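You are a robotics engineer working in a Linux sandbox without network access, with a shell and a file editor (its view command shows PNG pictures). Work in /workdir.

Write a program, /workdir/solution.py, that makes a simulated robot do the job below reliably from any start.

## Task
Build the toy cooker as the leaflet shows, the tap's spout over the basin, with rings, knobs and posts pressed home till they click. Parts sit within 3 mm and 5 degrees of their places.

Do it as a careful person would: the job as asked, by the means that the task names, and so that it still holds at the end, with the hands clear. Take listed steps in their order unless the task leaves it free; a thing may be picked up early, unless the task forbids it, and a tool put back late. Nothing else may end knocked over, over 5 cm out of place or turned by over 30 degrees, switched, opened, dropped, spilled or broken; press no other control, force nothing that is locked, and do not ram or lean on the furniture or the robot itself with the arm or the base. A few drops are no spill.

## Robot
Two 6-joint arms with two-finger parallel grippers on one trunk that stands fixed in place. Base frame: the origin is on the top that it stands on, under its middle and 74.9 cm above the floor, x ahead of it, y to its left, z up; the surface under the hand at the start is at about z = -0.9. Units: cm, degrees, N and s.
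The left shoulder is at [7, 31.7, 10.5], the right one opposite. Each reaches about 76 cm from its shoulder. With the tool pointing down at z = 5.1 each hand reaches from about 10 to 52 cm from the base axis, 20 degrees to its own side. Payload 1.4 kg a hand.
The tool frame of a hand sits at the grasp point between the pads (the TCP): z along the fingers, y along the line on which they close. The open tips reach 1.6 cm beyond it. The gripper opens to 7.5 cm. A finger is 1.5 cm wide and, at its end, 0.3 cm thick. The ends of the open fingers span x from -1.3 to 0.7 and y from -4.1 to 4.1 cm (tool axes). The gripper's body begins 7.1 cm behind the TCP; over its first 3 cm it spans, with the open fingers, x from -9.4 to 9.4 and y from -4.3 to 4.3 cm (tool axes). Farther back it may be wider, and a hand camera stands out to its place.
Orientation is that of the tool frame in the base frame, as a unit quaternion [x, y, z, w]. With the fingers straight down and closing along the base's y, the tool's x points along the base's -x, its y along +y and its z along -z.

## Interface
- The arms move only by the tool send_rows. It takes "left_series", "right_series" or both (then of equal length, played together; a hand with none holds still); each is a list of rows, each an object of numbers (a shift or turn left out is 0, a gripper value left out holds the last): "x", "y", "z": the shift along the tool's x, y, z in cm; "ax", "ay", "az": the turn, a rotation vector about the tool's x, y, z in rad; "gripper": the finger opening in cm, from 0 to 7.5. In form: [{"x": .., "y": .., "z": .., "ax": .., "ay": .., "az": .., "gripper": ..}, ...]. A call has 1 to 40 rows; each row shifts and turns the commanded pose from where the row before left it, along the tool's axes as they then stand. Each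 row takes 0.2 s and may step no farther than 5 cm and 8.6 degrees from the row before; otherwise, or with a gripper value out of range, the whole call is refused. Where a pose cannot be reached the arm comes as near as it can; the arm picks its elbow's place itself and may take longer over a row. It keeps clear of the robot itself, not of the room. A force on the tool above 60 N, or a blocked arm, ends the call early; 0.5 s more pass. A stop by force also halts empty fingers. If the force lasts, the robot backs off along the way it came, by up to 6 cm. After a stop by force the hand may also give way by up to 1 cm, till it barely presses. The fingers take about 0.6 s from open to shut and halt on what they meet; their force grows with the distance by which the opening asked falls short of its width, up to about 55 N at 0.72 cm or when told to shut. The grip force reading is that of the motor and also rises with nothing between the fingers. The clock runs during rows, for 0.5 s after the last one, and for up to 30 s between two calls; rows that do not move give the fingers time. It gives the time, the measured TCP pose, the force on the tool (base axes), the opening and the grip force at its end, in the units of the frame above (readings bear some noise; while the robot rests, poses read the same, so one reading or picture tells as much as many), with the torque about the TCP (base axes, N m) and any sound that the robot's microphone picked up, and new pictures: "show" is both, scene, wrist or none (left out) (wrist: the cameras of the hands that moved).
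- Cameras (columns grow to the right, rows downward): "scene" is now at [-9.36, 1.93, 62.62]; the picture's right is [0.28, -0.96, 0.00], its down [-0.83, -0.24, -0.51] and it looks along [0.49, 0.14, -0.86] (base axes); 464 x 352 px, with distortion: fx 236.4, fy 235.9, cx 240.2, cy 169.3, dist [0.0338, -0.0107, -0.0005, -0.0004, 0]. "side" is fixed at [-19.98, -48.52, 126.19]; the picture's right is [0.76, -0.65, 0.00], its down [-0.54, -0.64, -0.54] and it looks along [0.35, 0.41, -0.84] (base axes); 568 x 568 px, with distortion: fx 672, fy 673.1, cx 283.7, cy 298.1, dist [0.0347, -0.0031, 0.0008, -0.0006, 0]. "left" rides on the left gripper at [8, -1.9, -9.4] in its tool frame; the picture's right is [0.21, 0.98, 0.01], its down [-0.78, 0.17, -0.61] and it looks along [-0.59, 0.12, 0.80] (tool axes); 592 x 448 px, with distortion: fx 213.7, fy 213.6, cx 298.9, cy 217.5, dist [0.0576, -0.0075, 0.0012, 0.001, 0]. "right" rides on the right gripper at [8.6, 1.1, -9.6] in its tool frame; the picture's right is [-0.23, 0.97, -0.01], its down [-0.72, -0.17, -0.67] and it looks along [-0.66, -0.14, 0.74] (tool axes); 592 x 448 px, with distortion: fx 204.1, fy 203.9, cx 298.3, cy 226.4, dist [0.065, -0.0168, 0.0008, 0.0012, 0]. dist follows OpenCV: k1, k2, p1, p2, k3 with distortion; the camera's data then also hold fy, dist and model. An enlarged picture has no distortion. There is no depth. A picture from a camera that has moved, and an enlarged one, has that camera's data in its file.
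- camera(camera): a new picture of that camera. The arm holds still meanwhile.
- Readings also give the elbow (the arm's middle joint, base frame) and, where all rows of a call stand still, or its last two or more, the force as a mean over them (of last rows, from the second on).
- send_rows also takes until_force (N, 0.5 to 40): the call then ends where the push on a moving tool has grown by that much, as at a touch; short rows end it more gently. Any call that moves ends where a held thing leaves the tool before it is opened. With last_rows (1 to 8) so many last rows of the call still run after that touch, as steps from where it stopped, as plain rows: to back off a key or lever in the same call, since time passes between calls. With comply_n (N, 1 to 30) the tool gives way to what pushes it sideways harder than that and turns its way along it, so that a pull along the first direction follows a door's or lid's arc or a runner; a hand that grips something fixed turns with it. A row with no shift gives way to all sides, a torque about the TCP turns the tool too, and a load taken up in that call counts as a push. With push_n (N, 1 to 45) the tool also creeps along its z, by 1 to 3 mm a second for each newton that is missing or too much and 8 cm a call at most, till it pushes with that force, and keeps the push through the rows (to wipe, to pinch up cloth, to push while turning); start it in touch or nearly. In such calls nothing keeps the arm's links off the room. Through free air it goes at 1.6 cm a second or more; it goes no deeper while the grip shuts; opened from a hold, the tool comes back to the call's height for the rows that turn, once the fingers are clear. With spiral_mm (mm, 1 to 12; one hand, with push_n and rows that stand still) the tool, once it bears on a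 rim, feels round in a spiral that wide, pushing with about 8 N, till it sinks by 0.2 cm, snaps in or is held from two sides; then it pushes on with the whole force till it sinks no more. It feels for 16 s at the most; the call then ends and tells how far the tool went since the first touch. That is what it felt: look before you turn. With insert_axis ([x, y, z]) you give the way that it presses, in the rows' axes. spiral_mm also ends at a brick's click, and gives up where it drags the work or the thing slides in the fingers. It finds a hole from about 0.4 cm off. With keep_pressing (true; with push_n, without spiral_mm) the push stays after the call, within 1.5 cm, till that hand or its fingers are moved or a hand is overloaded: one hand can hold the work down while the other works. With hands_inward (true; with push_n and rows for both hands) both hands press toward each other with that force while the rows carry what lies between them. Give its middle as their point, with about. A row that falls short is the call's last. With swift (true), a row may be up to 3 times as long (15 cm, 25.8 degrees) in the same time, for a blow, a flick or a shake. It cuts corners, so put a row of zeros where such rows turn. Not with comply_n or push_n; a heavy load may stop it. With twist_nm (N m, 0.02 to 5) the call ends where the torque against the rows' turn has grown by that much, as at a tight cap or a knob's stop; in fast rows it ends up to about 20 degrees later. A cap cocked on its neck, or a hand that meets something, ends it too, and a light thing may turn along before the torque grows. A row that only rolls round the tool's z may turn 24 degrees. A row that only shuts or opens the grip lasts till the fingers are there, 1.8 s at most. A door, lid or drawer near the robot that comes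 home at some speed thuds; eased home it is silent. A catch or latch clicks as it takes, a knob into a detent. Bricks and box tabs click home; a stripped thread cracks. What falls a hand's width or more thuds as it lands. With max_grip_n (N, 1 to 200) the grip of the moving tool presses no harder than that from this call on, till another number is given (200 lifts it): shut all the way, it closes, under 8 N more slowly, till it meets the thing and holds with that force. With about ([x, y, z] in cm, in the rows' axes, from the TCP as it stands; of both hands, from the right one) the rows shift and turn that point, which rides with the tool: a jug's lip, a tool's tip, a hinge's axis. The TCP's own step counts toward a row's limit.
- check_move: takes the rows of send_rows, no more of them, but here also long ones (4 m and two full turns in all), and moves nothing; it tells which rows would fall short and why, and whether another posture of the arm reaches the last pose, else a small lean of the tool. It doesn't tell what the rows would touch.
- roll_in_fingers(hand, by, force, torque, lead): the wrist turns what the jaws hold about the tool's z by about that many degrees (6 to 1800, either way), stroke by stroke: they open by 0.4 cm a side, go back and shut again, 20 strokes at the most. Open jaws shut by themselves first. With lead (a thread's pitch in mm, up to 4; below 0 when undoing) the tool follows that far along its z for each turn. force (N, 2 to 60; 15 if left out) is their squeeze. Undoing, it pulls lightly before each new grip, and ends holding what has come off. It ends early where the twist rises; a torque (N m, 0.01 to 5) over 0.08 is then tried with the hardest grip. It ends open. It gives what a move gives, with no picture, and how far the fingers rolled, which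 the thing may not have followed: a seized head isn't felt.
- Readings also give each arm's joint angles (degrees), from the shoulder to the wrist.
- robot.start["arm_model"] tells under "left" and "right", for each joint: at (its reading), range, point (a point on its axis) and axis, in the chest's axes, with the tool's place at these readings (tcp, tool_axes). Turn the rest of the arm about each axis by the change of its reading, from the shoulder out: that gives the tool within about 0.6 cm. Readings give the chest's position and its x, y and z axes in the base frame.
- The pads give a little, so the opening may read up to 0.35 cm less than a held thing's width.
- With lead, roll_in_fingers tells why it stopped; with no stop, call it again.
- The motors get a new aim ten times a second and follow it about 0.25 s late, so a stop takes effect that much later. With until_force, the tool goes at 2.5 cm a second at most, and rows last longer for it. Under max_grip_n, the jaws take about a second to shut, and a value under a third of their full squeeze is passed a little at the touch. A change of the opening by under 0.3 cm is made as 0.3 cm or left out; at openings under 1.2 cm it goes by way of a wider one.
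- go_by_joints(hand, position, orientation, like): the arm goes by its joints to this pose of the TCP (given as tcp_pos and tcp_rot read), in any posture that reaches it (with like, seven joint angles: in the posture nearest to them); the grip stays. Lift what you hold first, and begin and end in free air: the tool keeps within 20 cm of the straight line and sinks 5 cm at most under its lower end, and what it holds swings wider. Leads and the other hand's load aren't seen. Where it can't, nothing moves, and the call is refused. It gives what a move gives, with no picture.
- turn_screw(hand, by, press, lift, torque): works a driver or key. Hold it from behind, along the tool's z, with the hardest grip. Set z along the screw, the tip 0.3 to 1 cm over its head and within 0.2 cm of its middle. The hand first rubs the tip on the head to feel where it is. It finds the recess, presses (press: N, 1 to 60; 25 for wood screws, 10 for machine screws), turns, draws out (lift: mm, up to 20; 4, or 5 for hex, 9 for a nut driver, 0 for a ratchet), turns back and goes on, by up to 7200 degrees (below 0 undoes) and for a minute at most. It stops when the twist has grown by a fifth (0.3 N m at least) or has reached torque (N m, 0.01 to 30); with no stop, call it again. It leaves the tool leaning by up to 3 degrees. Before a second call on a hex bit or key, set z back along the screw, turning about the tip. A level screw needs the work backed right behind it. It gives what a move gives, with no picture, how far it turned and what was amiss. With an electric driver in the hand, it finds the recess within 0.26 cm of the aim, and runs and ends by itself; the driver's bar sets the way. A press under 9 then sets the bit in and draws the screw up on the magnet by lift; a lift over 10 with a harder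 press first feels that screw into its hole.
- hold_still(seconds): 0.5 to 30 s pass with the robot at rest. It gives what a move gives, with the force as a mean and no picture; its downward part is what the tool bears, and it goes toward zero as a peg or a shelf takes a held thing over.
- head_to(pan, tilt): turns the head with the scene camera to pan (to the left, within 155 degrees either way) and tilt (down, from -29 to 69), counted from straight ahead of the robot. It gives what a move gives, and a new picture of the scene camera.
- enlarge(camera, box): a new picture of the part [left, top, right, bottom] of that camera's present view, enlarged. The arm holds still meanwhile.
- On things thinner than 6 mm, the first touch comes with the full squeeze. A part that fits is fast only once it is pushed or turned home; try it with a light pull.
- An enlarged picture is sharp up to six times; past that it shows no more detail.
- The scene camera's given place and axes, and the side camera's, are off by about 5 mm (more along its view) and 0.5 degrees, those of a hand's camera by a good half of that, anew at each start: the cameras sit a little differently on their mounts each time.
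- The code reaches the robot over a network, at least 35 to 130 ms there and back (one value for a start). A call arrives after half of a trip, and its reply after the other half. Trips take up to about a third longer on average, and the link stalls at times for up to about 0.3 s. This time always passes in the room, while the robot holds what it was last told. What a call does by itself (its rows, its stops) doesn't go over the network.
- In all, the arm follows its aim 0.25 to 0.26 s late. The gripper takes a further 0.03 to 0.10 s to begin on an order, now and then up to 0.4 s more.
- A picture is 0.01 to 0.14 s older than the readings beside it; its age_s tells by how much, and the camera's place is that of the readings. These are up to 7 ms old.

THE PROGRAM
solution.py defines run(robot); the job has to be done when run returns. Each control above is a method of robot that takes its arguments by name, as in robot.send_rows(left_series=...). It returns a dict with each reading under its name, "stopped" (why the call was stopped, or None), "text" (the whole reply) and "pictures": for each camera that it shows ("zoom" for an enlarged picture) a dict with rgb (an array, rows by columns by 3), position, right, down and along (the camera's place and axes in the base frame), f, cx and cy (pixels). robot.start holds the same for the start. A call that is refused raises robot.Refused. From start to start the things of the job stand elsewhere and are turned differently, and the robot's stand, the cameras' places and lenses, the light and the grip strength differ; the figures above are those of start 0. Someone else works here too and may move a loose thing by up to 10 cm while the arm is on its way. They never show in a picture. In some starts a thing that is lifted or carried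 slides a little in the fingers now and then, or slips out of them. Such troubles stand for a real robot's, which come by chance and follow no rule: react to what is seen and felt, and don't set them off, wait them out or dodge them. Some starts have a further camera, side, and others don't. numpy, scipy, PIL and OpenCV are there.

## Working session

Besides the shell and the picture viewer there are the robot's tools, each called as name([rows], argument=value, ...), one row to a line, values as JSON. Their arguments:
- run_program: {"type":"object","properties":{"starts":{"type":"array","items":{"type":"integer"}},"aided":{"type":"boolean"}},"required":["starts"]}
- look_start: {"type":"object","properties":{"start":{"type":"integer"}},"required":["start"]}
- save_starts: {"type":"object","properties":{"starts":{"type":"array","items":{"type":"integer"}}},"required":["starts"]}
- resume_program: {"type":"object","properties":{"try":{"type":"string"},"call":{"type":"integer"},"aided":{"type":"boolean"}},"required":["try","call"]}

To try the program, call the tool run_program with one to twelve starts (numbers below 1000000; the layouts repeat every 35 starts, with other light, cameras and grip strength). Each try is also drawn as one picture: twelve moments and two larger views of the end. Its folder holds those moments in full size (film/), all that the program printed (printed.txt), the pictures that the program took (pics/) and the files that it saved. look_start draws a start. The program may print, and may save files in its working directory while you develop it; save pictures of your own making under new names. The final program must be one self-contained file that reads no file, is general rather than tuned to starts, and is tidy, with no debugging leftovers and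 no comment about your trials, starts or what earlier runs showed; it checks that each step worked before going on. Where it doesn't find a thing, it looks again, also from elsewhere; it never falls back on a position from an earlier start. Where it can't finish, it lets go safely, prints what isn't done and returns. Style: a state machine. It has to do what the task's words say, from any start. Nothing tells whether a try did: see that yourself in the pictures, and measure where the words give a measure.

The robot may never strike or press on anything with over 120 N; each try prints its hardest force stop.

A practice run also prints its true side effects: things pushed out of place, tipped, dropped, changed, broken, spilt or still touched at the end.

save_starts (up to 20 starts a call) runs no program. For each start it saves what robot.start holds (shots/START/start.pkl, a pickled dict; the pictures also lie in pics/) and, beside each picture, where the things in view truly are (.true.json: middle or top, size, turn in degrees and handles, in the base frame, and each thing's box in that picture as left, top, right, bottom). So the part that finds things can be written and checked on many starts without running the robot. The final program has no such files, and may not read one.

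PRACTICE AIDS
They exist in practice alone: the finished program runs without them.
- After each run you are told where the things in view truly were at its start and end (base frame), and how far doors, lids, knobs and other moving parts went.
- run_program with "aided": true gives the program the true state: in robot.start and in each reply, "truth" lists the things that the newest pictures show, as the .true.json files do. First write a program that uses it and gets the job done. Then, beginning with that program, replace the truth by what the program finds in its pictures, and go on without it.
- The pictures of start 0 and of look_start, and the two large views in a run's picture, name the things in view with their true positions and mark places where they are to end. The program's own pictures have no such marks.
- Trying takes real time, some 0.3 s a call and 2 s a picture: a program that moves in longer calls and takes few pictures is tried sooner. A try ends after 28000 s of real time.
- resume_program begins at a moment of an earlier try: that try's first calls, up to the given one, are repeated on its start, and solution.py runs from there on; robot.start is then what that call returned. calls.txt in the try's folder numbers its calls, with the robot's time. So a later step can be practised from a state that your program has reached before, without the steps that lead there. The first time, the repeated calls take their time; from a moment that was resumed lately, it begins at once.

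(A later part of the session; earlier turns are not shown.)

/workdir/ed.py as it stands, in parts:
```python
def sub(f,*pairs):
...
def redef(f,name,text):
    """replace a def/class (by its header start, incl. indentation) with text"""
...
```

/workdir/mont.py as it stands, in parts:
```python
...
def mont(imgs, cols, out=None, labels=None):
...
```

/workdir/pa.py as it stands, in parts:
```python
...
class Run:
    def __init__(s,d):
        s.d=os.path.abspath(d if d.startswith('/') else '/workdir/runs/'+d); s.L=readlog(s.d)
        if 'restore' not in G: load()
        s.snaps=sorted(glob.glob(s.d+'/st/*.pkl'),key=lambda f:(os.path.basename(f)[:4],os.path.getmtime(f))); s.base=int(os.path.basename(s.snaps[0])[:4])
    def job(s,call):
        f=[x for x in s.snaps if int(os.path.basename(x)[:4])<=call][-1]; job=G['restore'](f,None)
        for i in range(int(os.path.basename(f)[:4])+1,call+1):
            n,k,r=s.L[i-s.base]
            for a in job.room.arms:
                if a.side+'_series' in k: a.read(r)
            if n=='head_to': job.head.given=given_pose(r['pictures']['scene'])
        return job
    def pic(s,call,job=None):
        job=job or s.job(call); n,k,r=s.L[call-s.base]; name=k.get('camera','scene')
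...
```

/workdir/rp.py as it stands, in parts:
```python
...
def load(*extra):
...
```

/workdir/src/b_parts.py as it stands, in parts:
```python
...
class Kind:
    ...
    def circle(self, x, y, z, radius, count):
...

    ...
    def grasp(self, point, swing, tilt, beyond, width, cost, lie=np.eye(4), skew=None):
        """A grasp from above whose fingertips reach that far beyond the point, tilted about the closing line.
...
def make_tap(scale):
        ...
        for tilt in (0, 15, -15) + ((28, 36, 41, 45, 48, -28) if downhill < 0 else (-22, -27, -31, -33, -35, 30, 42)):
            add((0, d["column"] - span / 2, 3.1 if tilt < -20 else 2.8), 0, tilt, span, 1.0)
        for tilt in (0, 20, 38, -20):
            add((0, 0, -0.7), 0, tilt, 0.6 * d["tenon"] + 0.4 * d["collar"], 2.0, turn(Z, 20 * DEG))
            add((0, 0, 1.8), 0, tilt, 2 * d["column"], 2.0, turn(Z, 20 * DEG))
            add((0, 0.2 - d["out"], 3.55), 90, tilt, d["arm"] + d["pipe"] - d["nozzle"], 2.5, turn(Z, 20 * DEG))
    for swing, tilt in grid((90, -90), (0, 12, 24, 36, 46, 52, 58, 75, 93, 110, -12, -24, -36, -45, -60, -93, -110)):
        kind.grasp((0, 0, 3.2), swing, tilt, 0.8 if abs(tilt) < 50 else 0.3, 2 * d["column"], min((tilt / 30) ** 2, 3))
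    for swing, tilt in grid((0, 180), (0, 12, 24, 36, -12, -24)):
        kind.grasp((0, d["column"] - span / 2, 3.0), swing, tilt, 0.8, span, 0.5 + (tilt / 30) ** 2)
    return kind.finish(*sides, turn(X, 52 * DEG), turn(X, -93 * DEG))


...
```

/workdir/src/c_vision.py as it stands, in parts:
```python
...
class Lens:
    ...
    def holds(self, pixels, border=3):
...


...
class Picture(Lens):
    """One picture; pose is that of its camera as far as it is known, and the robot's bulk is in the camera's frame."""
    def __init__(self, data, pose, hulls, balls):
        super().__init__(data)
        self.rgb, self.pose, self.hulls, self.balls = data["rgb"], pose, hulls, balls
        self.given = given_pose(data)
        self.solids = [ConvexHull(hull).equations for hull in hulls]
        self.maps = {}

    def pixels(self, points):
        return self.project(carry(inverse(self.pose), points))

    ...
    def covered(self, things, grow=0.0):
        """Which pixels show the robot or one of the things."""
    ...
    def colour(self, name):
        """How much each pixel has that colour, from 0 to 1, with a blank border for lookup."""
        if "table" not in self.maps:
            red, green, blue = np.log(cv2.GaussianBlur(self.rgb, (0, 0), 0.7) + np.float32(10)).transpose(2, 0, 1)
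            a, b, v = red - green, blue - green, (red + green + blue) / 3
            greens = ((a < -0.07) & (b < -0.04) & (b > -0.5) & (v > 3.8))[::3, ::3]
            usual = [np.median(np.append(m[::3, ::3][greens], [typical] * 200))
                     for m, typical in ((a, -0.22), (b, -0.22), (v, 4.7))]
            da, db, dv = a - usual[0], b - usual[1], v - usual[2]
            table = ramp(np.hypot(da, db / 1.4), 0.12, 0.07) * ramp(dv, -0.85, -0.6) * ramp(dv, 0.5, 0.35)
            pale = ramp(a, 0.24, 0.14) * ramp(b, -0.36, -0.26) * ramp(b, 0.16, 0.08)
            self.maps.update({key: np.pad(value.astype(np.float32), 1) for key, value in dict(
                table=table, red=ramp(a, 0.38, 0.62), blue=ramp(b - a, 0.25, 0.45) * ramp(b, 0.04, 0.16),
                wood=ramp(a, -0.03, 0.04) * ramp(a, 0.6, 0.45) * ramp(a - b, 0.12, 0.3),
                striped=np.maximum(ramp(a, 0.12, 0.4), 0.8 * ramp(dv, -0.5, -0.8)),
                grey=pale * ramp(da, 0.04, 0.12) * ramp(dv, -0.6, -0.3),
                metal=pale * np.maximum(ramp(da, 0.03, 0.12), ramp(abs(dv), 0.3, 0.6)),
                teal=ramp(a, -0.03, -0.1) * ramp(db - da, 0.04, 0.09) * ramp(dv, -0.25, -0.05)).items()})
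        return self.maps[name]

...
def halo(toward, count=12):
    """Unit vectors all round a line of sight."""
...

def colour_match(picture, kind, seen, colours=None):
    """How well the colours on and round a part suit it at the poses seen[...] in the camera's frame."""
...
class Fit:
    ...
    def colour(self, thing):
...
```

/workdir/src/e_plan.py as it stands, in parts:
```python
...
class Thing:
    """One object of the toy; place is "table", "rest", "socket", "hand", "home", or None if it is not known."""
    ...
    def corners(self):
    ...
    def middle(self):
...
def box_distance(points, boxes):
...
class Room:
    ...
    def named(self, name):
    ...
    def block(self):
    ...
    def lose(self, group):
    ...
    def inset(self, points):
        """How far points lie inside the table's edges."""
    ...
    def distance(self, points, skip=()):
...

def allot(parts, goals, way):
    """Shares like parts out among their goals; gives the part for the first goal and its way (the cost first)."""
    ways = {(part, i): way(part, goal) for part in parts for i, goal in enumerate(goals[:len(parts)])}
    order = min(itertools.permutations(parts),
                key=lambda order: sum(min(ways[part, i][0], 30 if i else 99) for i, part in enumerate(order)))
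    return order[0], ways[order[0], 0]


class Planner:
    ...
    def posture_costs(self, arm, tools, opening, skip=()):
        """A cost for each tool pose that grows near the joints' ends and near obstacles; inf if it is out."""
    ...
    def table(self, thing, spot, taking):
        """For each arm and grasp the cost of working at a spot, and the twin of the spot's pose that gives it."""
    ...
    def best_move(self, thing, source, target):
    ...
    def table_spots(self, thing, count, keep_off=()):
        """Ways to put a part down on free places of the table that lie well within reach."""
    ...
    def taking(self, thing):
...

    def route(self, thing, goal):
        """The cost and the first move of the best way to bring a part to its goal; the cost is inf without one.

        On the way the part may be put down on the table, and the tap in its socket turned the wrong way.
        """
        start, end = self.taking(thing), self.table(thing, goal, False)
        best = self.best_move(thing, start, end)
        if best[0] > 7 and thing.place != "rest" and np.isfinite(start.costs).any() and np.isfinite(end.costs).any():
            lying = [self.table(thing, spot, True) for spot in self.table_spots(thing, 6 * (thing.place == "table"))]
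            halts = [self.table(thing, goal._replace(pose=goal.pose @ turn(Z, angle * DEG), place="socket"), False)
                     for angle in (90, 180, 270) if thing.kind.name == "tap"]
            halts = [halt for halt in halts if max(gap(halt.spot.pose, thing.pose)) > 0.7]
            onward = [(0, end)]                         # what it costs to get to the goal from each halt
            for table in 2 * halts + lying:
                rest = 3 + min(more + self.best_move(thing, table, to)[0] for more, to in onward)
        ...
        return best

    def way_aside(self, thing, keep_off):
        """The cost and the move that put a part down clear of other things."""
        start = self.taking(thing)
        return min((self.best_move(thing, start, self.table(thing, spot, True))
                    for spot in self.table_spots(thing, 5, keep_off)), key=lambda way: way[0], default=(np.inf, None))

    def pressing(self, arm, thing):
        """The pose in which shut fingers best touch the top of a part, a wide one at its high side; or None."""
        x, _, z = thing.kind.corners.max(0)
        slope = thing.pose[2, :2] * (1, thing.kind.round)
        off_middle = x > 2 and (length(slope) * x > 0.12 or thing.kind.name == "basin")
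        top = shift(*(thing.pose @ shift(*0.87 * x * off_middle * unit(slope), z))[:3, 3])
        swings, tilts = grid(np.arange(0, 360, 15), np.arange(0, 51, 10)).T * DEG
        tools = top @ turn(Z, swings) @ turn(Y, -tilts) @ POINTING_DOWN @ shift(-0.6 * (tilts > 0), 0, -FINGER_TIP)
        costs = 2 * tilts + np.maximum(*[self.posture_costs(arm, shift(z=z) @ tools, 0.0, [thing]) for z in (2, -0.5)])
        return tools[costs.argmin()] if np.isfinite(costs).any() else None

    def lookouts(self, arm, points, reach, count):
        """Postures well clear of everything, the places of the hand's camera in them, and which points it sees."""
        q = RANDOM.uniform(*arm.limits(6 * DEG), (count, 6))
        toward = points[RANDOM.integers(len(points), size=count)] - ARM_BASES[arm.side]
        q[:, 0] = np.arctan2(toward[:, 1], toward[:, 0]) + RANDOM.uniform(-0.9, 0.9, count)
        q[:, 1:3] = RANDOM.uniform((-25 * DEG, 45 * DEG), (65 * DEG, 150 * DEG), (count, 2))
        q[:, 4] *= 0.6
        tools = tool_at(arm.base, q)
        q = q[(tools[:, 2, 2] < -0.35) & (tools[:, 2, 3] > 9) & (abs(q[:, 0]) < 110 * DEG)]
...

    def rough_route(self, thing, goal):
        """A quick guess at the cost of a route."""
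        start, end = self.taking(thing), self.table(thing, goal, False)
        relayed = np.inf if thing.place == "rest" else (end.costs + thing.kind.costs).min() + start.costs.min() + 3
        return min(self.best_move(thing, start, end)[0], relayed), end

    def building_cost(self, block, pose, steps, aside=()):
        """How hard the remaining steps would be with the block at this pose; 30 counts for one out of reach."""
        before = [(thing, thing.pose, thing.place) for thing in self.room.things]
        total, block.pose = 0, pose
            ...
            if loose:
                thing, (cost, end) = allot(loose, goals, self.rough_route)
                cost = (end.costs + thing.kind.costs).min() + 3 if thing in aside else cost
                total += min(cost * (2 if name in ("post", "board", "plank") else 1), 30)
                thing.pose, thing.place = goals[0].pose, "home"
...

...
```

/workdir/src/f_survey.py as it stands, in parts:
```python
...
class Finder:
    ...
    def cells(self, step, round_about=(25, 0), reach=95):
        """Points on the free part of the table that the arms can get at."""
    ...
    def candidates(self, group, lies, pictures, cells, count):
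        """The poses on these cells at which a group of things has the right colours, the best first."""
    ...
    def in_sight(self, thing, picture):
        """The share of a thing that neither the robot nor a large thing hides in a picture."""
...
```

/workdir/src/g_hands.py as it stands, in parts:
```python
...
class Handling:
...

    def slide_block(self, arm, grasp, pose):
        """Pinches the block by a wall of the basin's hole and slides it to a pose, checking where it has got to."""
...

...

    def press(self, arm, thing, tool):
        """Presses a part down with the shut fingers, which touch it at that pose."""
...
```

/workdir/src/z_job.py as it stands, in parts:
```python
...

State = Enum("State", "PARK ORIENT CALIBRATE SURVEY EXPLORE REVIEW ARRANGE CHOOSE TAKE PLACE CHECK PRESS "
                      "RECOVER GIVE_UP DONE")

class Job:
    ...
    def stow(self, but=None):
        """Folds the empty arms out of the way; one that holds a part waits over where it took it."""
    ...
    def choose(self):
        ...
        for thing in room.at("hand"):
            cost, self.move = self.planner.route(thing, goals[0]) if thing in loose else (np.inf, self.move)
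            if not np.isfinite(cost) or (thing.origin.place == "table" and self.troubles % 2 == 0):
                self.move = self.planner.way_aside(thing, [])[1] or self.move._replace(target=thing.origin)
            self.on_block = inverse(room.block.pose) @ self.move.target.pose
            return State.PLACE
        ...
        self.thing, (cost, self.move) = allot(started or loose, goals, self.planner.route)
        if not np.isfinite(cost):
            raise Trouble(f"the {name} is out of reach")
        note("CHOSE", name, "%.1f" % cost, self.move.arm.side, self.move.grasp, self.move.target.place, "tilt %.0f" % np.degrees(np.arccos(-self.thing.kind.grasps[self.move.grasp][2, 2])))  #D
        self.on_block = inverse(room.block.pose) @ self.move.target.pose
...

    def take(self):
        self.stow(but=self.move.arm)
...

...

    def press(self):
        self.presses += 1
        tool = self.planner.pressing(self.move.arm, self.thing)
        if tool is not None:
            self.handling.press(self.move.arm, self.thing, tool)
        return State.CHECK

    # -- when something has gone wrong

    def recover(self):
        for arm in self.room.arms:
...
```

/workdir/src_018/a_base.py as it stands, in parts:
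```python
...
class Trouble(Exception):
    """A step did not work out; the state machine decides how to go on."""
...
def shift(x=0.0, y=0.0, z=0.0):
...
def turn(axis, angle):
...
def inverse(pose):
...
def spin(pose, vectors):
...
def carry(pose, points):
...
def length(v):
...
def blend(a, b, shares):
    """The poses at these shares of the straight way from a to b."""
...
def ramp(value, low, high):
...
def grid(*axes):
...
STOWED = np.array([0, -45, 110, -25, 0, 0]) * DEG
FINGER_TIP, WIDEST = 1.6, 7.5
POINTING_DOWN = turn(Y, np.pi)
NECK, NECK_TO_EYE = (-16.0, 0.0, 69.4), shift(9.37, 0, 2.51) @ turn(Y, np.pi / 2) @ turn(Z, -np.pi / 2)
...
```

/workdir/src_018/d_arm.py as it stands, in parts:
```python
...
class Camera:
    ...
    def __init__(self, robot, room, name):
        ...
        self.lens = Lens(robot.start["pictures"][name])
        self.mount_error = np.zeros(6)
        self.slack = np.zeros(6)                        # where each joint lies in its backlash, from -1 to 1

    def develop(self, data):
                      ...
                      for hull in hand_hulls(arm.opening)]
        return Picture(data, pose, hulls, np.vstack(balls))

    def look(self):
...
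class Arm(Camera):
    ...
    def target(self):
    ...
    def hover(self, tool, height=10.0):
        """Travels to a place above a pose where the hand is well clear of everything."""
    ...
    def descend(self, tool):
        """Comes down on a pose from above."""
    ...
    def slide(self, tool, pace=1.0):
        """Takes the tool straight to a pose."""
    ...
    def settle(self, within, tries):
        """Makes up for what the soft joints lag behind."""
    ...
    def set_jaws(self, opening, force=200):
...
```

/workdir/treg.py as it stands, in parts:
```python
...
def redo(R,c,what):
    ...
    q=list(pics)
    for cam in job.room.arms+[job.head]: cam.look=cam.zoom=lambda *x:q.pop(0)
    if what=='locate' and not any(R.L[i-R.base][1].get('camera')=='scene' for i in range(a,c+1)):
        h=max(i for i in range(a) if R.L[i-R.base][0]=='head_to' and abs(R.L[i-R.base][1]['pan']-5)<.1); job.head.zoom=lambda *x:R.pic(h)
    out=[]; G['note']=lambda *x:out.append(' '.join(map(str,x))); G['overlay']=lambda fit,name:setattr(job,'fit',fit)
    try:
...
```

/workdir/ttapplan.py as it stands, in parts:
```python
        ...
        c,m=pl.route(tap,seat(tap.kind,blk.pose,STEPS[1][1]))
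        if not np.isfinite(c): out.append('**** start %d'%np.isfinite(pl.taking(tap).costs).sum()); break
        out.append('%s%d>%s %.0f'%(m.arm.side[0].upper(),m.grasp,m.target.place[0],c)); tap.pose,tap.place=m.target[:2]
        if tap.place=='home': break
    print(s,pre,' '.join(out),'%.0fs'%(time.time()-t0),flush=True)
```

```bash
cd /workdir && python3 - <<'E'
from ed import *
sub('b','''    for swing, tilt in grid((0, 180), (0, 12, 24, 36, -12, -24)):
        kind.grasp((0, d["column"] - span / 2, 3.0), swing, tilt, 0.8, span, 0.5 + (tilt / 30) ** 2)
''','''    for swing, tilt in grid((0, 180), (0, 8, 16, 26, -12)):
        kind.grasp((0, d["column"] - span / 2, 3.0), swing, tilt, 1.4, span, 0.8 + (tilt / 30) ** 2)
        kind.grasp((0, 0, 3.0), swing + 90, tilt, 1.4, 2 * d["column"], 0.5 + (tilt / 30) ** 2)
''')
redef('e','    def route','''
    def onward(self, thing, goal):
        """The goal and the halts on the way, each with the cost from there on; the tap may halt turned the wrong way."""
        ways = [(0, self.table(thing, goal, False))]
        halts = [self.table(thing, goal._replace(pose=pose, place="socket"), False)
                 for pose in goal.pose @ turn(Z, np.array([90, 180, 270]) * DEG)
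                 if thing.kind.name == "tap" and max(gap(pose, thing.pose)) > 0.7]
        for halt in 2 * halts:
            ways.append((3 + self.best_way(thing, halt, ways)[0], halt))
        return ways

    def best_way(self, thing, source, ways):
        moves = [(more, *self.best_move(thing, source, target)) for more, target in ways]
        return cheapest((more + cost, move) for more, cost, move in moves)

    def route(self, thing, goal):
        """The cost (inf without a way) and the first move that bring a part to its goal, if need be by the table."""
        start, ways = self.taking(thing), self.onward(thing, goal)
        if self.best_way(thing, start, ways)[0] > 7 and thing.place == "table" and np.isfinite(start.costs).any():
            halts = [self.table(thing, spot, True) for spot in self.table_spots(thing, 6)]
            ways += [(3 + self.best_way(thing, halt, ways)[0], halt) for halt in halts]
        return self.best_way(thing, start, ways)
''')
redef('e','    def way_aside','''
    def way_aside(self, thing, keep_off):
        """The cost and the move that put a part down clear of other things."""
        ways = [(0, self.table(thing, spot, True)) for spot in self.table_spots(thing, 5, keep_off)]
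        return self.best_way(thing, self.taking(thing), ways)

    def nudging(self, thing):
        """The arm, and the poses from and to which its fingers push a part to where it can be taken; or None."""
        room, found, balls = self.room, [], thing.kind.balls
        swings, tilts = grid(np.arange(0, 360, 15), (0, 15, 30, 42, -15, -30)).T * DEG
        hands = shift(z=0.3 + 0.7 * abs(np.sin(tilts))) @ fingertips(swings, tilts)
        for way in spin(turn(Z, np.arange(0, 360, 20) * DEG), np.array([[1.0, 0, 0]]))[:, 0]:
            poses = shift(*np.outer(way, (2, 4, 6, 8))) @ thing.pose
            there, behind = carry(poses, balls[:, :3]) + (0, 0, 1), ((thing.corners - thing.middle) @ way).min() - 1.5
            if (room.distance(there, [thing]) < balls[:, 3]).any() or room.inset(there).min() < 4:
                continue
            first, last = (shift(*thing.middle[:2] + s * way[:2], room.table) @ hands for s in (behind, behind + 10))
            freed = self.table(thing, Spot(poses[-2], "table", 2.0), True).costs
            for arm in room.arms:
                costs = np.max([self.posture_costs(arm, tools, NUDGE_OPENING, skip) for tools, skip in (
                    (shift(z=4) @ first, []), (first, []), ((first + last) / 2, [thing]), (last, [thing]))], 0)
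                costs += 2 * abs(hands[:, :3, 0] @ (way[1], -way[0], 0)) + 40 / (np.isfinite(freed).sum() + 1e-9)
                found.append((costs.min(), (arm, first[costs.argmin()], last[costs.argmin()])))
        return cheapest(push for push in found if push[0] < 99)[1]
''')
redef('e','    def pressing','''
    def pressing(self, thing, arm_at_hand):
        """The arm and the pose in which shut fingers best touch a part's top, a wide one at its high side; or None."""
        x, _, z = thing.kind.corners.max(0)
        slope = thing.pose[2, :2] * (1, thing.kind.round)
        out = 0.87 * x * (x > 2 and (length(slope) * x > 0.12 or thing.kind.name == "basin"))
        asides = (0, 30, -30, 55, -55) if out and thing.kind.round else (0,)
        swings, tilts, asides = grid(np.arange(0, 360, 15), np.arange(0, 51, 10), asides).T * DEG
        tops = thing.pose @ turn(Z, np.arctan2(slope[1], slope[0]) + asides) @ shift(out, 0, z)
        tools = shift(*tops[:, :3, 3].T) @ fingertips(swings, tilts) @ shift(-0.6 * (tilts > 0))
        found = []
        for arm in self.room.arms:
            costs = np.maximum(*[self.posture_costs(arm, shift(z=z) @ tools, 0.0, [thing]) for z in (2, -0.5)])
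            costs += 2 * tilts + 2 * abs(asides) + 3 * (arm is not arm_at_hand)
            found.append((costs.min(), (arm, tools[costs.argmin()])))
        return cheapest(found)[1]
''')
redef('e','    def rough_route','''
    def rough_route(self, thing, goal):
        """Quick guesses at the cost of a route, from where the part is and from a handy place on the table."""
        start, ways = self.taking(thing), self.onward(thing, goal)
        from_above = np.where((thing.pose @ thing.kind.grasps)[:, 2, 2] < -0.6, thing.kind.costs, np.inf)
        handy = 3 + min(more + (target.costs + from_above).min() for more, target in ways)
        relayed = np.inf if thing.place == "rest" else handy + min(start.costs.min(), 6)
        return min(self.best_way(thing, start, ways)[0], relayed), handy
''')
sub('e','''                thing, (cost, end) = allot(loose, goals, self.rough_route)
                cost = (end.costs + thing.kind.costs).min() + 3 if thing in aside else cost
                total += min(cost * (2 if''','''                thing, costs = allot(loose, goals, self.rough_route)
                total += min(costs[thing in aside] * (2 if''',
'''def allot(''','''def fingertips(swings, tilts):
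    """Tool poses that have the fingertips at the origin."""
    return turn(Z, swings) @ turn(Y, -tilts) @ POINTING_DOWN @ shift(z=-FINGER_TIP)


def cheapest(choices):
    """Of pairs of a cost and a plan the best, or (inf, None)."""
    return min([(np.inf, None), *choices], key=lambda choice: choice[0])


def allot(''')
sub('a','FINGER_TIP, WIDEST = 1.6, 7.5','FINGER_TIP, WIDEST, NUDGE_OPENING = 1.6, 7.5, 2.0')
sub('g','''    def slide_block(''','''    def nudge(self, thing, arm, first, last):
        """Pushes a part over the table with the fingertips."""
        arm.set_jaws(NUDGE_OPENING)
        arm.hover(shift(z=3) @ first)
        arm.descend(shift(z=1) @ first)
        arm.settle(0.15, 2)
        arm.slide(first)
        self.room.lose([thing])
        arm.slide(last, 0.6)
        arm.slide(blend(last, first, 0.1))

    def slide_block(''',
'def press(self, arm, thing, tool):','def press(self, thing, arm, tool):')
redef('z','    def press','''
    def press(self):
        self.presses += 1
        push = self.planner.pressing(self.thing, self.move.arm)
        if push:
            self.move = self.move._replace(arm=push[0])
            self.stow(but=self.move.arm)
            self.handling.press(self.thing, *push)
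        return State.CHECK
''')
sub('z','''        if not np.isfinite(cost):
            raise Trouble(f"the {name} is out of reach")
''','''        if not self.move:
            return State.NUDGE
''','''    def take(self):''','''    def nudge(self):
        """Pushes a part that no grasp will do for to another place; failing that, looks for it anew."""
        push = self.thing.place == "table" and self.planner.nudging(self.thing)
        if push:
            self.handling.nudge(self.thing, *push)
        elif self.thing.place == "table":
            self.room.lose([self.thing])
        raise Trouble(f"the {self.thing.kind.name} lay out of reach")

    def take(self):''',
'CHOOSE TAKE PLACE CHECK PRESS "\n                      "RECOVER','CHOOSE NUDGE TAKE PLACE CHECK PRESS "\n                      "RECOVER',
'''            cost, self.move = self.planner.route(thing, goals[0]) if thing in loose else (np.inf, self.move)
            if not np.isfinite(cost) or (thing.origin.place == "table" and self.troubles % 2 == 0):
                self.move = self.planner.way_aside(thing, [])[1] or self.move._replace(target=thing.origin)
''','''            move = thing in loose and self.planner.route(thing, goals[0])[1]
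            if not move or (thing.origin.place == "table" and self.troubles % 2 == 0):
                move = self.planner.way_aside(thing, [])[1]
            self.move = move or self.move._replace(target=thing.origin)
''')
sub('ttapplan.py',"""        if not np.isfinite(c): out.append('**** start %d'%np.isfinite(pl.taking(tap).costs).sum()); break
""","""        if not np.isfinite(c):
            out.append('**** start %d'%np.isfinite(pl.taking(tap).costs).sum()); t1=time.time(); p=pl.nudging(tap)
            if not p: break
            d=(p[2]-p[1])[:3,3]; out.append('push %s %s %.0fs'%(p[0].side,d[:2],time.time()-t1)); tap.pose=shift(*.7*d)@tap.pose; continue
""")
E
(timeout 570 python3 ttapplan.py 0 2 10 14 34 4 28 > tmp/tp0.txt & timeout 570 python3 ttapplan.py 1 2 10 14 34 4 28 > tmp/tp1.txt; wait); cat tmp/tp0.txt tmp/tp1.txt
```

```text
2 (15,36) slid  **** start 0 push left [-5.    8.66] 1s L3>s 9 L220>h 2 23s
10 (26,39) L1>t 15 L7>h 9 21s
14 (15,35) L61>t 12 L52>h 4 6s
34 (60,22) L49>t 16 L53>s 9 L220>h 2 7s
4 (52,34) slid ri L1>t 13 L7>h 7 19s
28 (24,22) L73>t 13 R7>h 6 20s
2 (15,36) **** start 0 push left [ 5.   -8.66] 1s L129>t 13 R96>h 3 24s
10 (26,39) slid  L95>s 7 L200>h 0 27s
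14 (15,35) **** start 0 push left [ 5.   -8.66] 1s L91>t 15 L140>s 9 L200>h 0 23s
34 (60,22) L128>t 19 L98>s 9 L184>h 1 7s
4 (52,34) slid ri L92>t 18 L143>s 11 L227>h 2 23s
28 (24,22) L137>t 18 R143>s 12 L220>h 2 22s
```

```bash
cd /workdir && python3 - <<'E'
from ed import *
redef('e','    def table_spots','''
    def has_room(self, thing, poses, margin, keep_off=()):
        """Whether a part that lay on the table at each of these poses would have that margin all round."""
        points = carry(poses, thing.kind.balls[:, :3])[:, :, None] + margin * halo(np.array([0, 0, 1.0]), 8)
        points[..., 2] = self.room.table + 1.5
        space = np.minimum(self.room.distance(points, [thing]), box_distance(points, ROBOT_BOXES))
        for other in keep_off:
            space = np.minimum(space, box_distance(carry(inverse(other.pose), points), other.kind.boxes) - 2)
        return (np.minimum(space, self.room.inset(points) - 3) > 1.45).all((1, 2))

    def table_spots(self, thing, count, keep_off=()):
        """Ways to put a part down on that many free places of the table that lie well within reach."""
        room, kind, stands = self.room, thing.kind, [np.zeros((0, 4, 4))]
        for lie in kind.lies:
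            if kind.round or lie[2, :3] @ thing.pose[2, :3] > 0.9 or (kind.name, thing.place) == ("tap", "hand"):
                yaws = [0] if kind.round and abs(lie[2, 2]) > 0.9 else range(0, 180 if kind.large else 360, 30)
                stands.append(turn(Z, np.radians(yaws)) @ lie)
        points, spots = grid(np.arange(11, 56, 3), np.arange(-57, 66, 3), [room.table]), []
        reach = np.array([length(points[:, :2] - base[:2]) for base in ARM_BASES.values()])
        costs = (abs(reach - 32).max(0) / 12 + ramp(reach.min(0), 26, 16) * 4 + length(points - thing.middle) / 25
                 - room.distance(points + (0, 0, 7), [thing]))
        for i in np.argsort(costs):
            if count and np.isfinite(costs[i]):
                poses = shift(*points[i]) @ np.concatenate(stands)
                poses = poses[self.has_room(thing, poses, 2.0, keep_off)]
                if len(poses):
                    costs[length(points - points[i]) < 11], count = np.inf, count - 1
                    spots += [Spot(pose, "table", 2.0) for pose in poses]
        return spots
''')
E
(timeout 570 python3 ttapplan.py 0 1 3 15 18 20 24 29 30 33 6 32 > tmp/tp0.txt & timeout 570 python3 ttapplan.py 1 1 3 15 18 20 24 29 30 33 6 32 > tmp/tp1.txt; wait); paste -d'|' tmp/tp0.txt tmp/tp1.txt; ./nt 018_start40 66 200 | grep -v "enter\|lower\|push\|confirm\|measure" | head -50; grep -n "==" runs/018_start40/notes.txt | head -20 | tr '\n' ' '
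```

```text
1 (57,12) slid  L79>t 18 L52>s 10 L220>h 1 45s|1 (57,12) slid  L170>t 11 L138>h 3 36s
3 (28,17) L0>t 14 L2>s 7 R184>h 1 6s|3 (28,17) L143>s 11 L201>h 1 4s
15 (13,45) slid pl L7>s 10 L218>h 1 21s|15 (13,45) slid pl L109>t 14 L98>s 7 L183>h 1 23s
18 (50,46) slid plre L1>t 13 L7>h 6 24s|18 (50,46) slid rire L98>s 8 L228>h 1 23s
20 (38,-7) slid bata L53>s 7 R182>h 1 20s|20 (38,-8) slid bata L144>t 9 L138>h 3 20s
24 (12,12) slid  R47>t 9 R53>h 3 21s|24 (12,12) slid tari R138>h 3 20s
29 (24,28) slid bari L0>t 16 L7>h 9 26s|29 (24,28) slid batari L94>t 9 R96>h 3 26s
30 (37,66) slid re L19>t 14 R2>s 7 L228>h 1 53s|30 (37,66) slid re L121>h 5 50s
33 (32,52) slid ba L53>s 8 R184>h 1 23s|33 (32,52) slid ba L144>t 10 R96>h 3 23s
6 (38,13) L26>t 20 R53>s 8 R183>h 0 6s|6 (38,13) L100>t 12 R98>h 5 5s
32 (28,13) R19>t 16 R2>s 7 R200>h 0 7s|32 (28,13) R162>t 19 R138>s 9 R228>h 1 8s
[69 21] SIZED leaflet 0.62 [(array([60.62, 3.84]), np.float64(1.038))]
[70 22] look plank [48.79 -37.86] 0.62
[70 22] FOUND plank [48.42 -38.98] 0.62 [0. 0. 1.]
[71 22] look rest [29.58 29.84] 0.77
[71 22] FOUND rest [29.56 30.5 ] 0.77 [0. 0. 1.]
[72 23] look basin [39.3 12.28] 0.14
[73 23] look basin [61.56 57.82] 0.26
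[75 23] look basin [24.12 65.91] 0.08
[76 23] look basin [58.53 68.95] 0.00
[77 24] look ring [44. -6.] 0.72
[77 24] FOUND ring [44.29 -6.25] 0.72 [0. 0. 1.]
[78 24] look ring [29. -34.] 0.75
[78 24] FOUND ring [28.69 -34.09] 0.75 [0. 0. 1.]
[79 25] look red knob [22.33 -23.69] 0.56
[79 25] FOUND red knob [23.4 -23.73] 0.56 [0. 0. 1.]
[80 26] look red knob [23.25 -40.15] 0.60
[80 26] FOUND red knob [23.52 -41.13] 0.60 [0. 0. 1.]
[81 26] look blue knob [36.96 -8.15] 0.54
[81 26] FOUND blue knob [38.27 -7.87] 0.54 [0. 0. 1.]
[82 30] look tap [39.64 11.65] 0.64
[82 30] FOUND tap [39.46 11.47] 0.64 [-1. 0. -0.05]
[85 31] look basin [70.67 46.69] 0.03
[86 31] look basin [70.67 49.72] 0.03
[87 31] look basin [14. 64.9] 0.11
[88 31] look basin [67.64 48.71] 0.02
[94 32] look basin [-1.18 -75.77] 0.07
[100 32] look basin [64.6 56.81] 0.14
[101 32] look basin [-0.17 -15.05] 0.00
[102 32] look basin [-3.21 -16.06] 0.00
[103 33] look basin [-6.24 -34.28] 0.16
[109 33] look basin [77.76 -31.24] 0.02
[110 33] look basin [-10.29 3.17] 0.06
[111 34] look basin [77.76 -28.21] 0.02
[112 34] look basin [-13.33 61.87] 0.04
[116 34] look basin [-7.25 -31.24] 0.06
[117 34] look basin [-8.27 -20.11] 0.01
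[118 34] look basin [-8.27 -16.06] 0.05
[119 35] look basin [-6.24 -35.29] 0.07
[126 35] look basin [9.95 -74.76] 0.05
[129 35] look basin [71.69 -18.09] 0.10
[130 36] look basin [74.72 -18.09] 0.07
[131 36] look basin [68.65 -18.09] 0.10
[134 36] look basin [62.58 57.82] 0.21
[135 37] look basin [43.35 66.93] 0.07
[136 37] look basin [68.65 67.94] 0.05
[137 37] look basin [64.6 61.87] 0.19
[143 38] look basin [62.58 59.84] 0.14
[144 38] look basin [63.59 62.88] 0.11
[145 38] look basin [53.47 67.94] 0.08
[146 38] look basin [65.61 65.91] 0.12
1:[0 0] == PARK 2:[8 0] == ORIENT 7:[14 3] == CALIBRATE 35:[64 20] == SURVEY 57:[82 30] == EXPLORE 90:[157 39] == REVIEW 91:[157 39] == ARRANGE 92:[157 42] == CHOOSE 94:[157 42] == RECOVER 95:[157 42] == SURVEY 103:[169 44] == EXPLORE 139:[252 52] == REVIEW 140:[252 52] == ARRANGE 141:[252 55] == CHOOSE 143:[252 55] == RECOVER 144:[252 55] == SURVEY 152:[264 56] == EXPLORE 183:[329 62] == REVIEW 184:[329 62] == ARRANGE 185:[329 65] == CHOOSE 
```

```bash
cd /workdir && ./py <<'E'
from fd import *
from mont import mont
R=Run('018_start40'); ims=[];N=[]
job=R.job(82); K=job.kinds['basin']; t=Thing(K,shift(11.9,-42.9,job.room.table))
for c in range(65,330):
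    n,k,r=R.L[c]
    if n=='camera' or (n=='head_to' and c<68):
        j=R.job(c); p=R.pic(c,j); s=j.finder.in_sight(t,p); u=p.pixels(t.middle[None])[0]
        if s>0.1 or c<68:
            C=j.finder.candidates([t],K.lies,[p],j.finder.cells(1.0),60)
            print(c,k,'%.2f'%s,u,'%.0f'%length(p.pose[:3,3]-t.middle),[i for i,x in enumerate(C) if length(Thing(K,x).middle[:2]-t.middle[:2])<3][:2])
            im=p.rgb[:,:,::-1].copy(); cv2.circle(im,tuple(u.astype(int)),25,(0,0,255),1); ims.append(cv2.resize(im,(464,352))); N.append(str(c))
mont(ims[:9],3,'/workdir/v/a.png',N)
E
```

```text
65 {'pan': 5.0, 'tilt': 56.0} 0.00 [374.23 236.58] 79 []
66 {'pan': 50.0, 'tilt': 56.0} 0.00 [501.05 449.99] 82 []
67 {'pan': -50.0, 'tilt': 56.0} 0.03 [251.19 173.09] 76 []
93 {'camera': 'right'} 0.32 [598.36 188.18] 39 []
108 {'camera': 'right'} 0.67 [466.5   11.23] 29 [8, 11]
123 {'camera': 'right'} 1.00 [106.04 113.06] 33 []
128 {'camera': 'right'} 1.00 [ 78.4  409.88] 47 []
198 {'camera': 'right'} 1.00 [130.25 156.67] 29 []
221 {'camera': 'right'} 1.00 [534.34 329.48] 39 []
275 {'camera': 'right'} 0.28 [593.79  -4.86] 28 []
320 {'camera': 'right'} 0.97 [564.24 233.33] 46 []
322 {'camera': 'right'} 1.00 [122.51 245.13] 42 [0, 1]
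```

View /workdir/v/a.png

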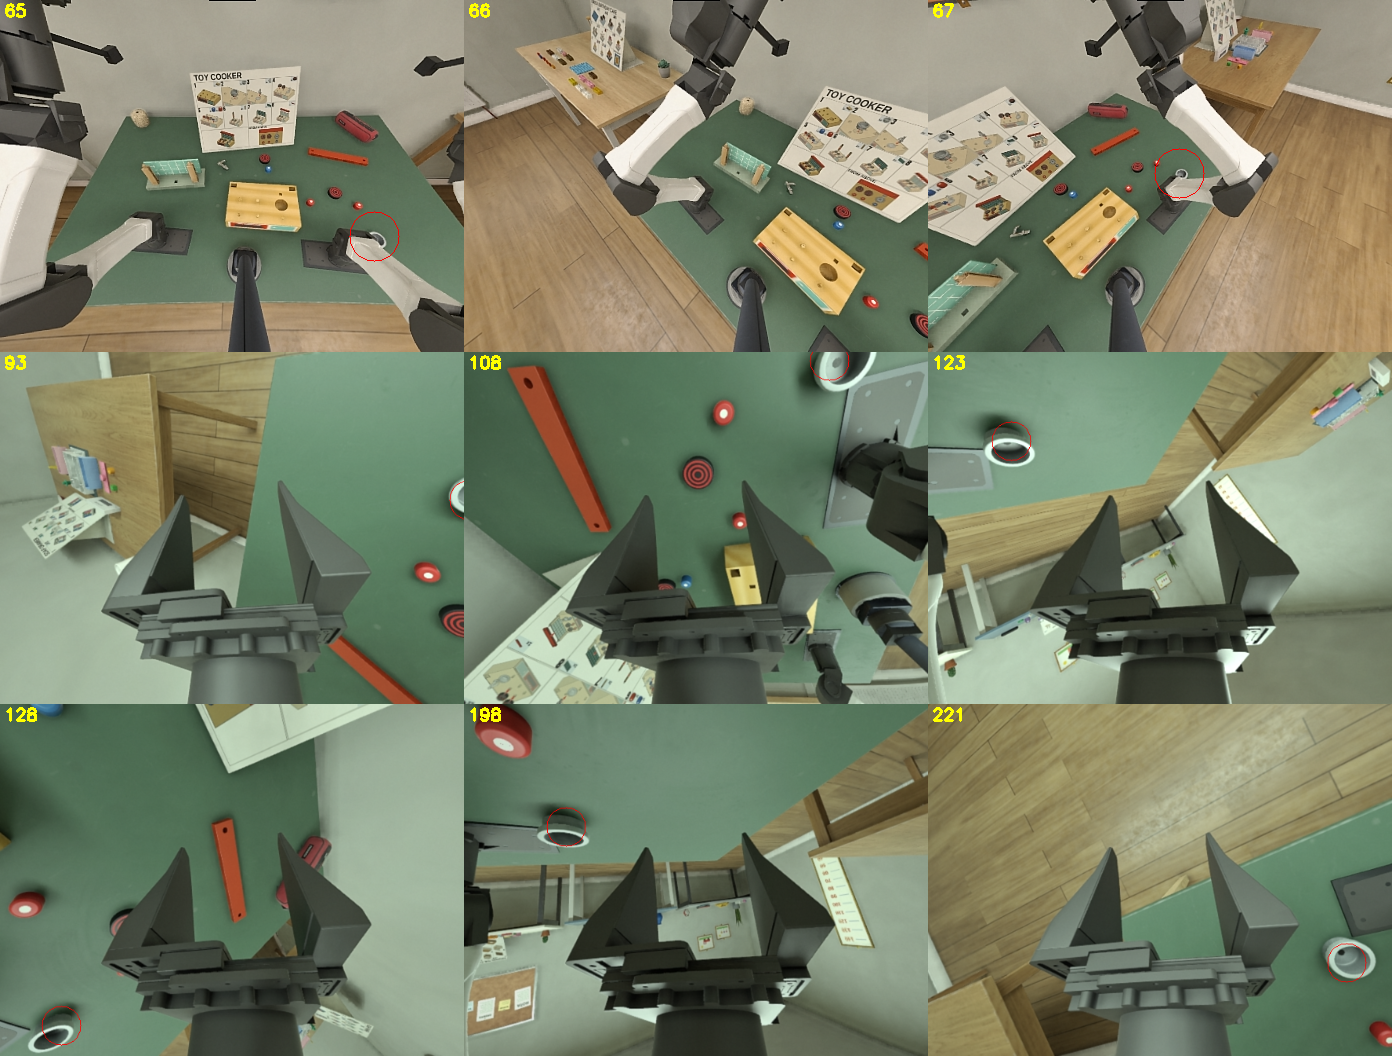

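```bash
cd /workdir && ./py <<'E'
from fd import *
from mont import mont
R=Run('018_start40'); ims=[];N=[]
job=R.job(330); t=job.room.named('basin')[0]; K=t.kind
for c in (123,128,198,221):
    j=R.job(c); p=R.pic(c,j); u=p.pixels(t.middle[None])[0].astype(int)
    print(c,[(n,round(float(colour_match(p,K,inverse(p.pose)@t.pose,m)),2)) for n,m in (('grey',p.colour('grey')),('metal',p.colour('metal')),('not',1-p.colour('table')))], j.room.inset(t.middle), box_distance(t.middle[None]*(1,1,0),ROBOT_BOXES))
    C=lambda *n:(np.dstack([p.colour(k)[1:-1,1:-1] for k in n])*255).astype(np.uint8)
    cov=p.covered(j.room.things); im=p.rgb[:,:,::-1].copy(); im[cov]=im[cov]//2+(60,0,60)
    for i in (im,C('grey','table','metal')): ims.append(cv2.resize(cv2.getRectSubPix(i,(140,110),tuple(map(float,u))),(350,275)))
mont(ims,4,'/workdir/v/a.png')
E
```

```text
123 [('grey', 0.0), ('metal', 0.47), ('not', -0.31)] 17.990695324895853 [2.14]
128 [('grey', 0.02), ('metal', 0.4), ('not', 0.04)] 17.990695324895853 [2.14]
198 [('grey', 0.0), ('metal', 0.46), ('not', -0.47)] 17.990695324895853 [2.14]
221 [('grey', -0.03), ('metal', 0.3), ('not', -0.58)] 17.990695324895853 [2.14]
```

View /workdir/v/a.png

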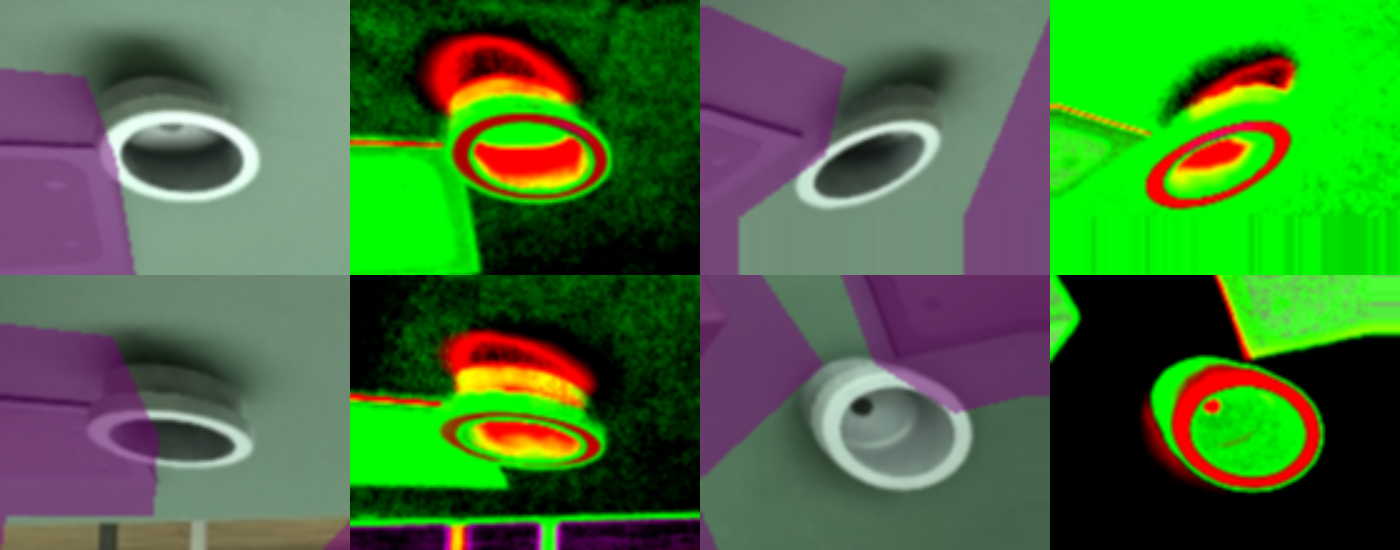

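```bash
cd /workdir && ./py <<'E'
from fd import *
rows=[]
for d in sorted(glob.glob('/workdir/runs/01[5-8]_start*')):
    R=Run(d)
    if R.base: continue
    o=[]
    job=R.job(200); blk=job.room.block if job.room.named('block') else None
    for cam in ('scene','left','right'):
        c=[i for i in range(9,200) if (R.L[i][0]=='camera' and R.L[i][1]['camera']==cam) or (cam=='scene' and R.L[i][0]=='head_to' and R.L[i][1]['pan']==5)][0]
        j=R.job(max(c,14)) if cam!='scene' else R.job(c); p=R.pic(c,j); jb=R.job(25)
        r,g,b=np.log(cv2.GaussianBlur(p.rgb,(0,0),.7)+np.float32(10)).transpose(2,0,1); A,B=r-g,b-g
        m=cv2.erode(p.covered([]).astype(np.uint8),np.ones((25,25)))>0
        def at(P):
            u=p.pixels(P); u=u[p.holds(u)].astype(int); u=u[~p.covered([])[u[:,1],u[:,0]]]; return np.median(A[u[:,1],u[:,0]]),np.median(B[u[:,1],u[:,0]])
        o+=[np.median(A[m]),np.median(B[m]),*at(jb.finder.cells(3)),*(at(carry(jb.room.block.pose,jb.room.block.kind.skin)) if jb.room.named('block') else (0,0))]
    rows.append(o); print(d[-2:],' | '.join(' '.join('%5.2f'%x for x in o[k:k+6]) for k in (0,6,12)))
r=np.array(rows).reshape(-1,6); print(np.nanmean(r,0),np.nanstd(r,0),np.nanstd(r-np.tile(r[:,:2],3),0))
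E
```

```text
12  0.05 -0.11 -0.17 -0.25  0.18 -0.44 |  0.10  0.02 -0.13 -0.15  0.26 -0.36 | -0.04 -0.10 -0.25 -0.23  0.09 -0.42
27  0.00 -0.11 -0.30 -0.25  0.16 -0.38 |  0.05 -0.05 -0.00 -0.13  0.10 -0.34 | -0.04 -0.18 -0.25 -0.19  0.07 -0.37
t4  0.03 -0.06 -0.22 -0.17  0.15 -0.32 | -0.01 -0.09 -0.27 -0.22  0.12 -0.32 |  0.03 -0.18 -0.26 -0.26  0.16 -0.40
t5  0.05 -0.02 -0.26 -0.24  0.24 -0.30 | -0.04 -0.08 -0.30 -0.25  0.12 -0.34 |  0.03  0.02 -0.24 -0.15  0.18 -0.19
35  0.01 -0.05 -0.31 -0.16  0.20 -0.50 | -0.03 -0.02 -0.33 -0.11  0.17 -0.43 |  0.00 -0.14 -0.20 -0.18  0.16 -0.40
36  0.06 -0.03 -0.18 -0.17  0.16 -0.25 |  0.03 -0.10 -0.23 -0.20  0.10 -0.25 |  0.06 -0.04 -0.17 -0.18  0.16 -0.25
37  0.05 -0.04 -0.12 -0.19  0.20 -0.49 | -0.02 -0.11 -0.14 -0.16  0.11 -0.64 |  0.00 -0.09 -0.16 -0.16  0.13 -0.47
41 -0.01 -0.03 -0.22 -0.11  0.13 -0.38 |  0.04 -0.09 -0.17 -0.14  0.12 -0.39 | -0.03 -0.11 -0.21 -0.18  0.10 -0.40
42  0.08 -0.04 -0.16 -0.15  0.26 -0.32 | -0.04 -0.17 -0.25 -0.23  0.09 -0.45 |  0.11 -0.01 -0.06 -0.08  0.25 -0.28
43  0.09 -0.10 -0.19 -0.30  0.22 -0.55 |  0.11 -0.11 -0.13 -0.29  0.23 -0.50 |  0.05 -0.19 -0.27 -0.30  0.14 -0.57
61  0.02 -0.14 -0.21 -0.30  0.12 -0.50 | -0.05 -0.10 -0.28 -0.24  0.04 -0.46 |  0.07 -0.10 -0.14 -0.24  0.18 -0.43
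65  0.03 -0.05 -0.15 -0.21  0.24 -0.31 |  0.02 -0.12 -0.14 -0.20  0.23 -0.36 |  0.11 -0.05 -0.06 -0.22  0.33 -0.33Traceback (most recent call last):
  File "<stdin>", line 4, in <module>
  File "/workdir/pa.py", line 5, in __init__
    s.d=os.path.abspath(d if d.startswith('/') else '/workdir/runs/'+d); s.L=readlog(s.d)
                                                                             ~~~~~~~^^^^^
  File "/workdir/rp.py", line 5, in readlog
    with open(d+'/log.pkl','rb') as f:
         ~~~~^^^^^^^^^^^^^^^^^^^
FileNotFoundError: [Errno 2] No such file or directory: '/workdir/runs/017_start12/log.pkl'
```

```bash
cd /workdir && rm -rf runs/017* && python3 - <<'E'
from ed import *
sub('c','''        self.maps = {}

''','''        self.maps, self.cast = {}, np.zeros(3)

    def tones(self):
        """For each pixel, on a scale of logarithms: red against green, blue against green, and the brightness."""
        red, green, blue = np.log(cv2.GaussianBlur(self.rgb, (0, 0), 0.7) + np.float32(10)).transpose(2, 0, 1)
        return np.dstack([red - green, blue - green, (red + green + blue) / 3]) - np.float32(self.cast)

''','''            red, green, blue = np.log(cv2.GaussianBlur(self.rgb, (0, 0), 0.7) + np.float32(10)).transpose(2, 0, 1)
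            a, b, v = red - green, blue - green, (red + green + blue) / 3
''','''            a, b, v = self.tones().transpose(2, 0, 1)
''')
sub('d','''        return Picture(data, pose, hulls, np.vstack(balls))
''','''        picture = Picture(data, pose, hulls, np.vstack(balls))
        if np.allclose(picture.focal, self.lens.focal, 0.01):
            own = cv2.erode(picture.covered([]).astype(np.uint8), np.ones((25, 25))) > 0
            if own.mean() > 0.03:
                self.casts.append((np.median(picture.tones()[own], 0) - ROBOT_TONE) * (1, 1, 0))
        picture.cast = np.median(self.casts or [np.zeros(3)], 0)
        return picture
''','''        self.mount_error = np.zeros(6)
''','''        self.mount_error, self.casts = np.zeros(6), []  # the colour casts that the robot's own grey has shown
''')
sub('a','''POINTING_DOWN =''','''ROBOT_TONE = (0.03, -0.085, 0)                                    # its grey in the room's usual light
POINTING_DOWN =''')
sub('pa.py','''        return job
''','''        for cam in job.room.arms+[job.head]:
            if not hasattr(cam,'casts'): cam.casts=s.casts.setdefault(cam.name,[])
        return job
''','''        if 'restore' not in G: load()
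''','''        if 'restore' not in G: load()
        s.casts={}
''')
E
./py <<'E'
from fd import *
from mont import mont
R=Run('018_start40'); ims=[];N=[]
job=R.job(330); t=job.room.named('basin')[0]; K=t.kind
for c in range(9,500):
    if R.L[c][0] in('camera','head_to'): R.pic(c)
for k,v in R.casts.items(): print(k,len(v),np.median(v,0),np.std(v,0))
for c in (123,128,198,221):
    j=R.job(c); p=R.pic(c,j); u=p.pixels(t.middle[None])[0].astype(int)
    print(c,[(n,round(float(colour_match(p,K,inverse(p.pose)@t.pose,m)),2)) for n,m in (('grey',p.colour('grey')),('metal',p.colour('metal')),('not',1-p.colour('table')))])
    C=lambda *n:(np.dstack([p.colour(k)[1:-1,1:-1] for k in n])*255).astype(np.uint8)
    cov=p.covered(j.room.things); im=p.rgb[:,:,::-1].copy(); im[cov]=im[cov]//2+(60,0,60)
    for i in (im,C('grey','table','metal')): ims.append(cv2.resize(cv2.getRectSubPix(i,(140,110),tuple(map(float,u))),(350,275)))
mont(ims,4,'/workdir/v/a.png')
E
```

```text
left 13 [0.03 0.04 0.  ] [0.   0.03 0.  ]
right 35 [-0.12 -0.05  0.  ] [0.01 0.02 0.  ]
scene 27 [0.   0.01 0.  ] [0.   0.01 0.  ]
123 [('grey', 0.43), ('metal', 0.76), ('not', 0.67)]
128 [('grey', 0.5), ('metal', 0.61), ('not', 0.46)]
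198 [('grey', 0.15), ('metal', 0.54), ('not', 0.26)]
221 [('grey', 0.86), ('metal', 0.92), ('not', 0.83)]
```

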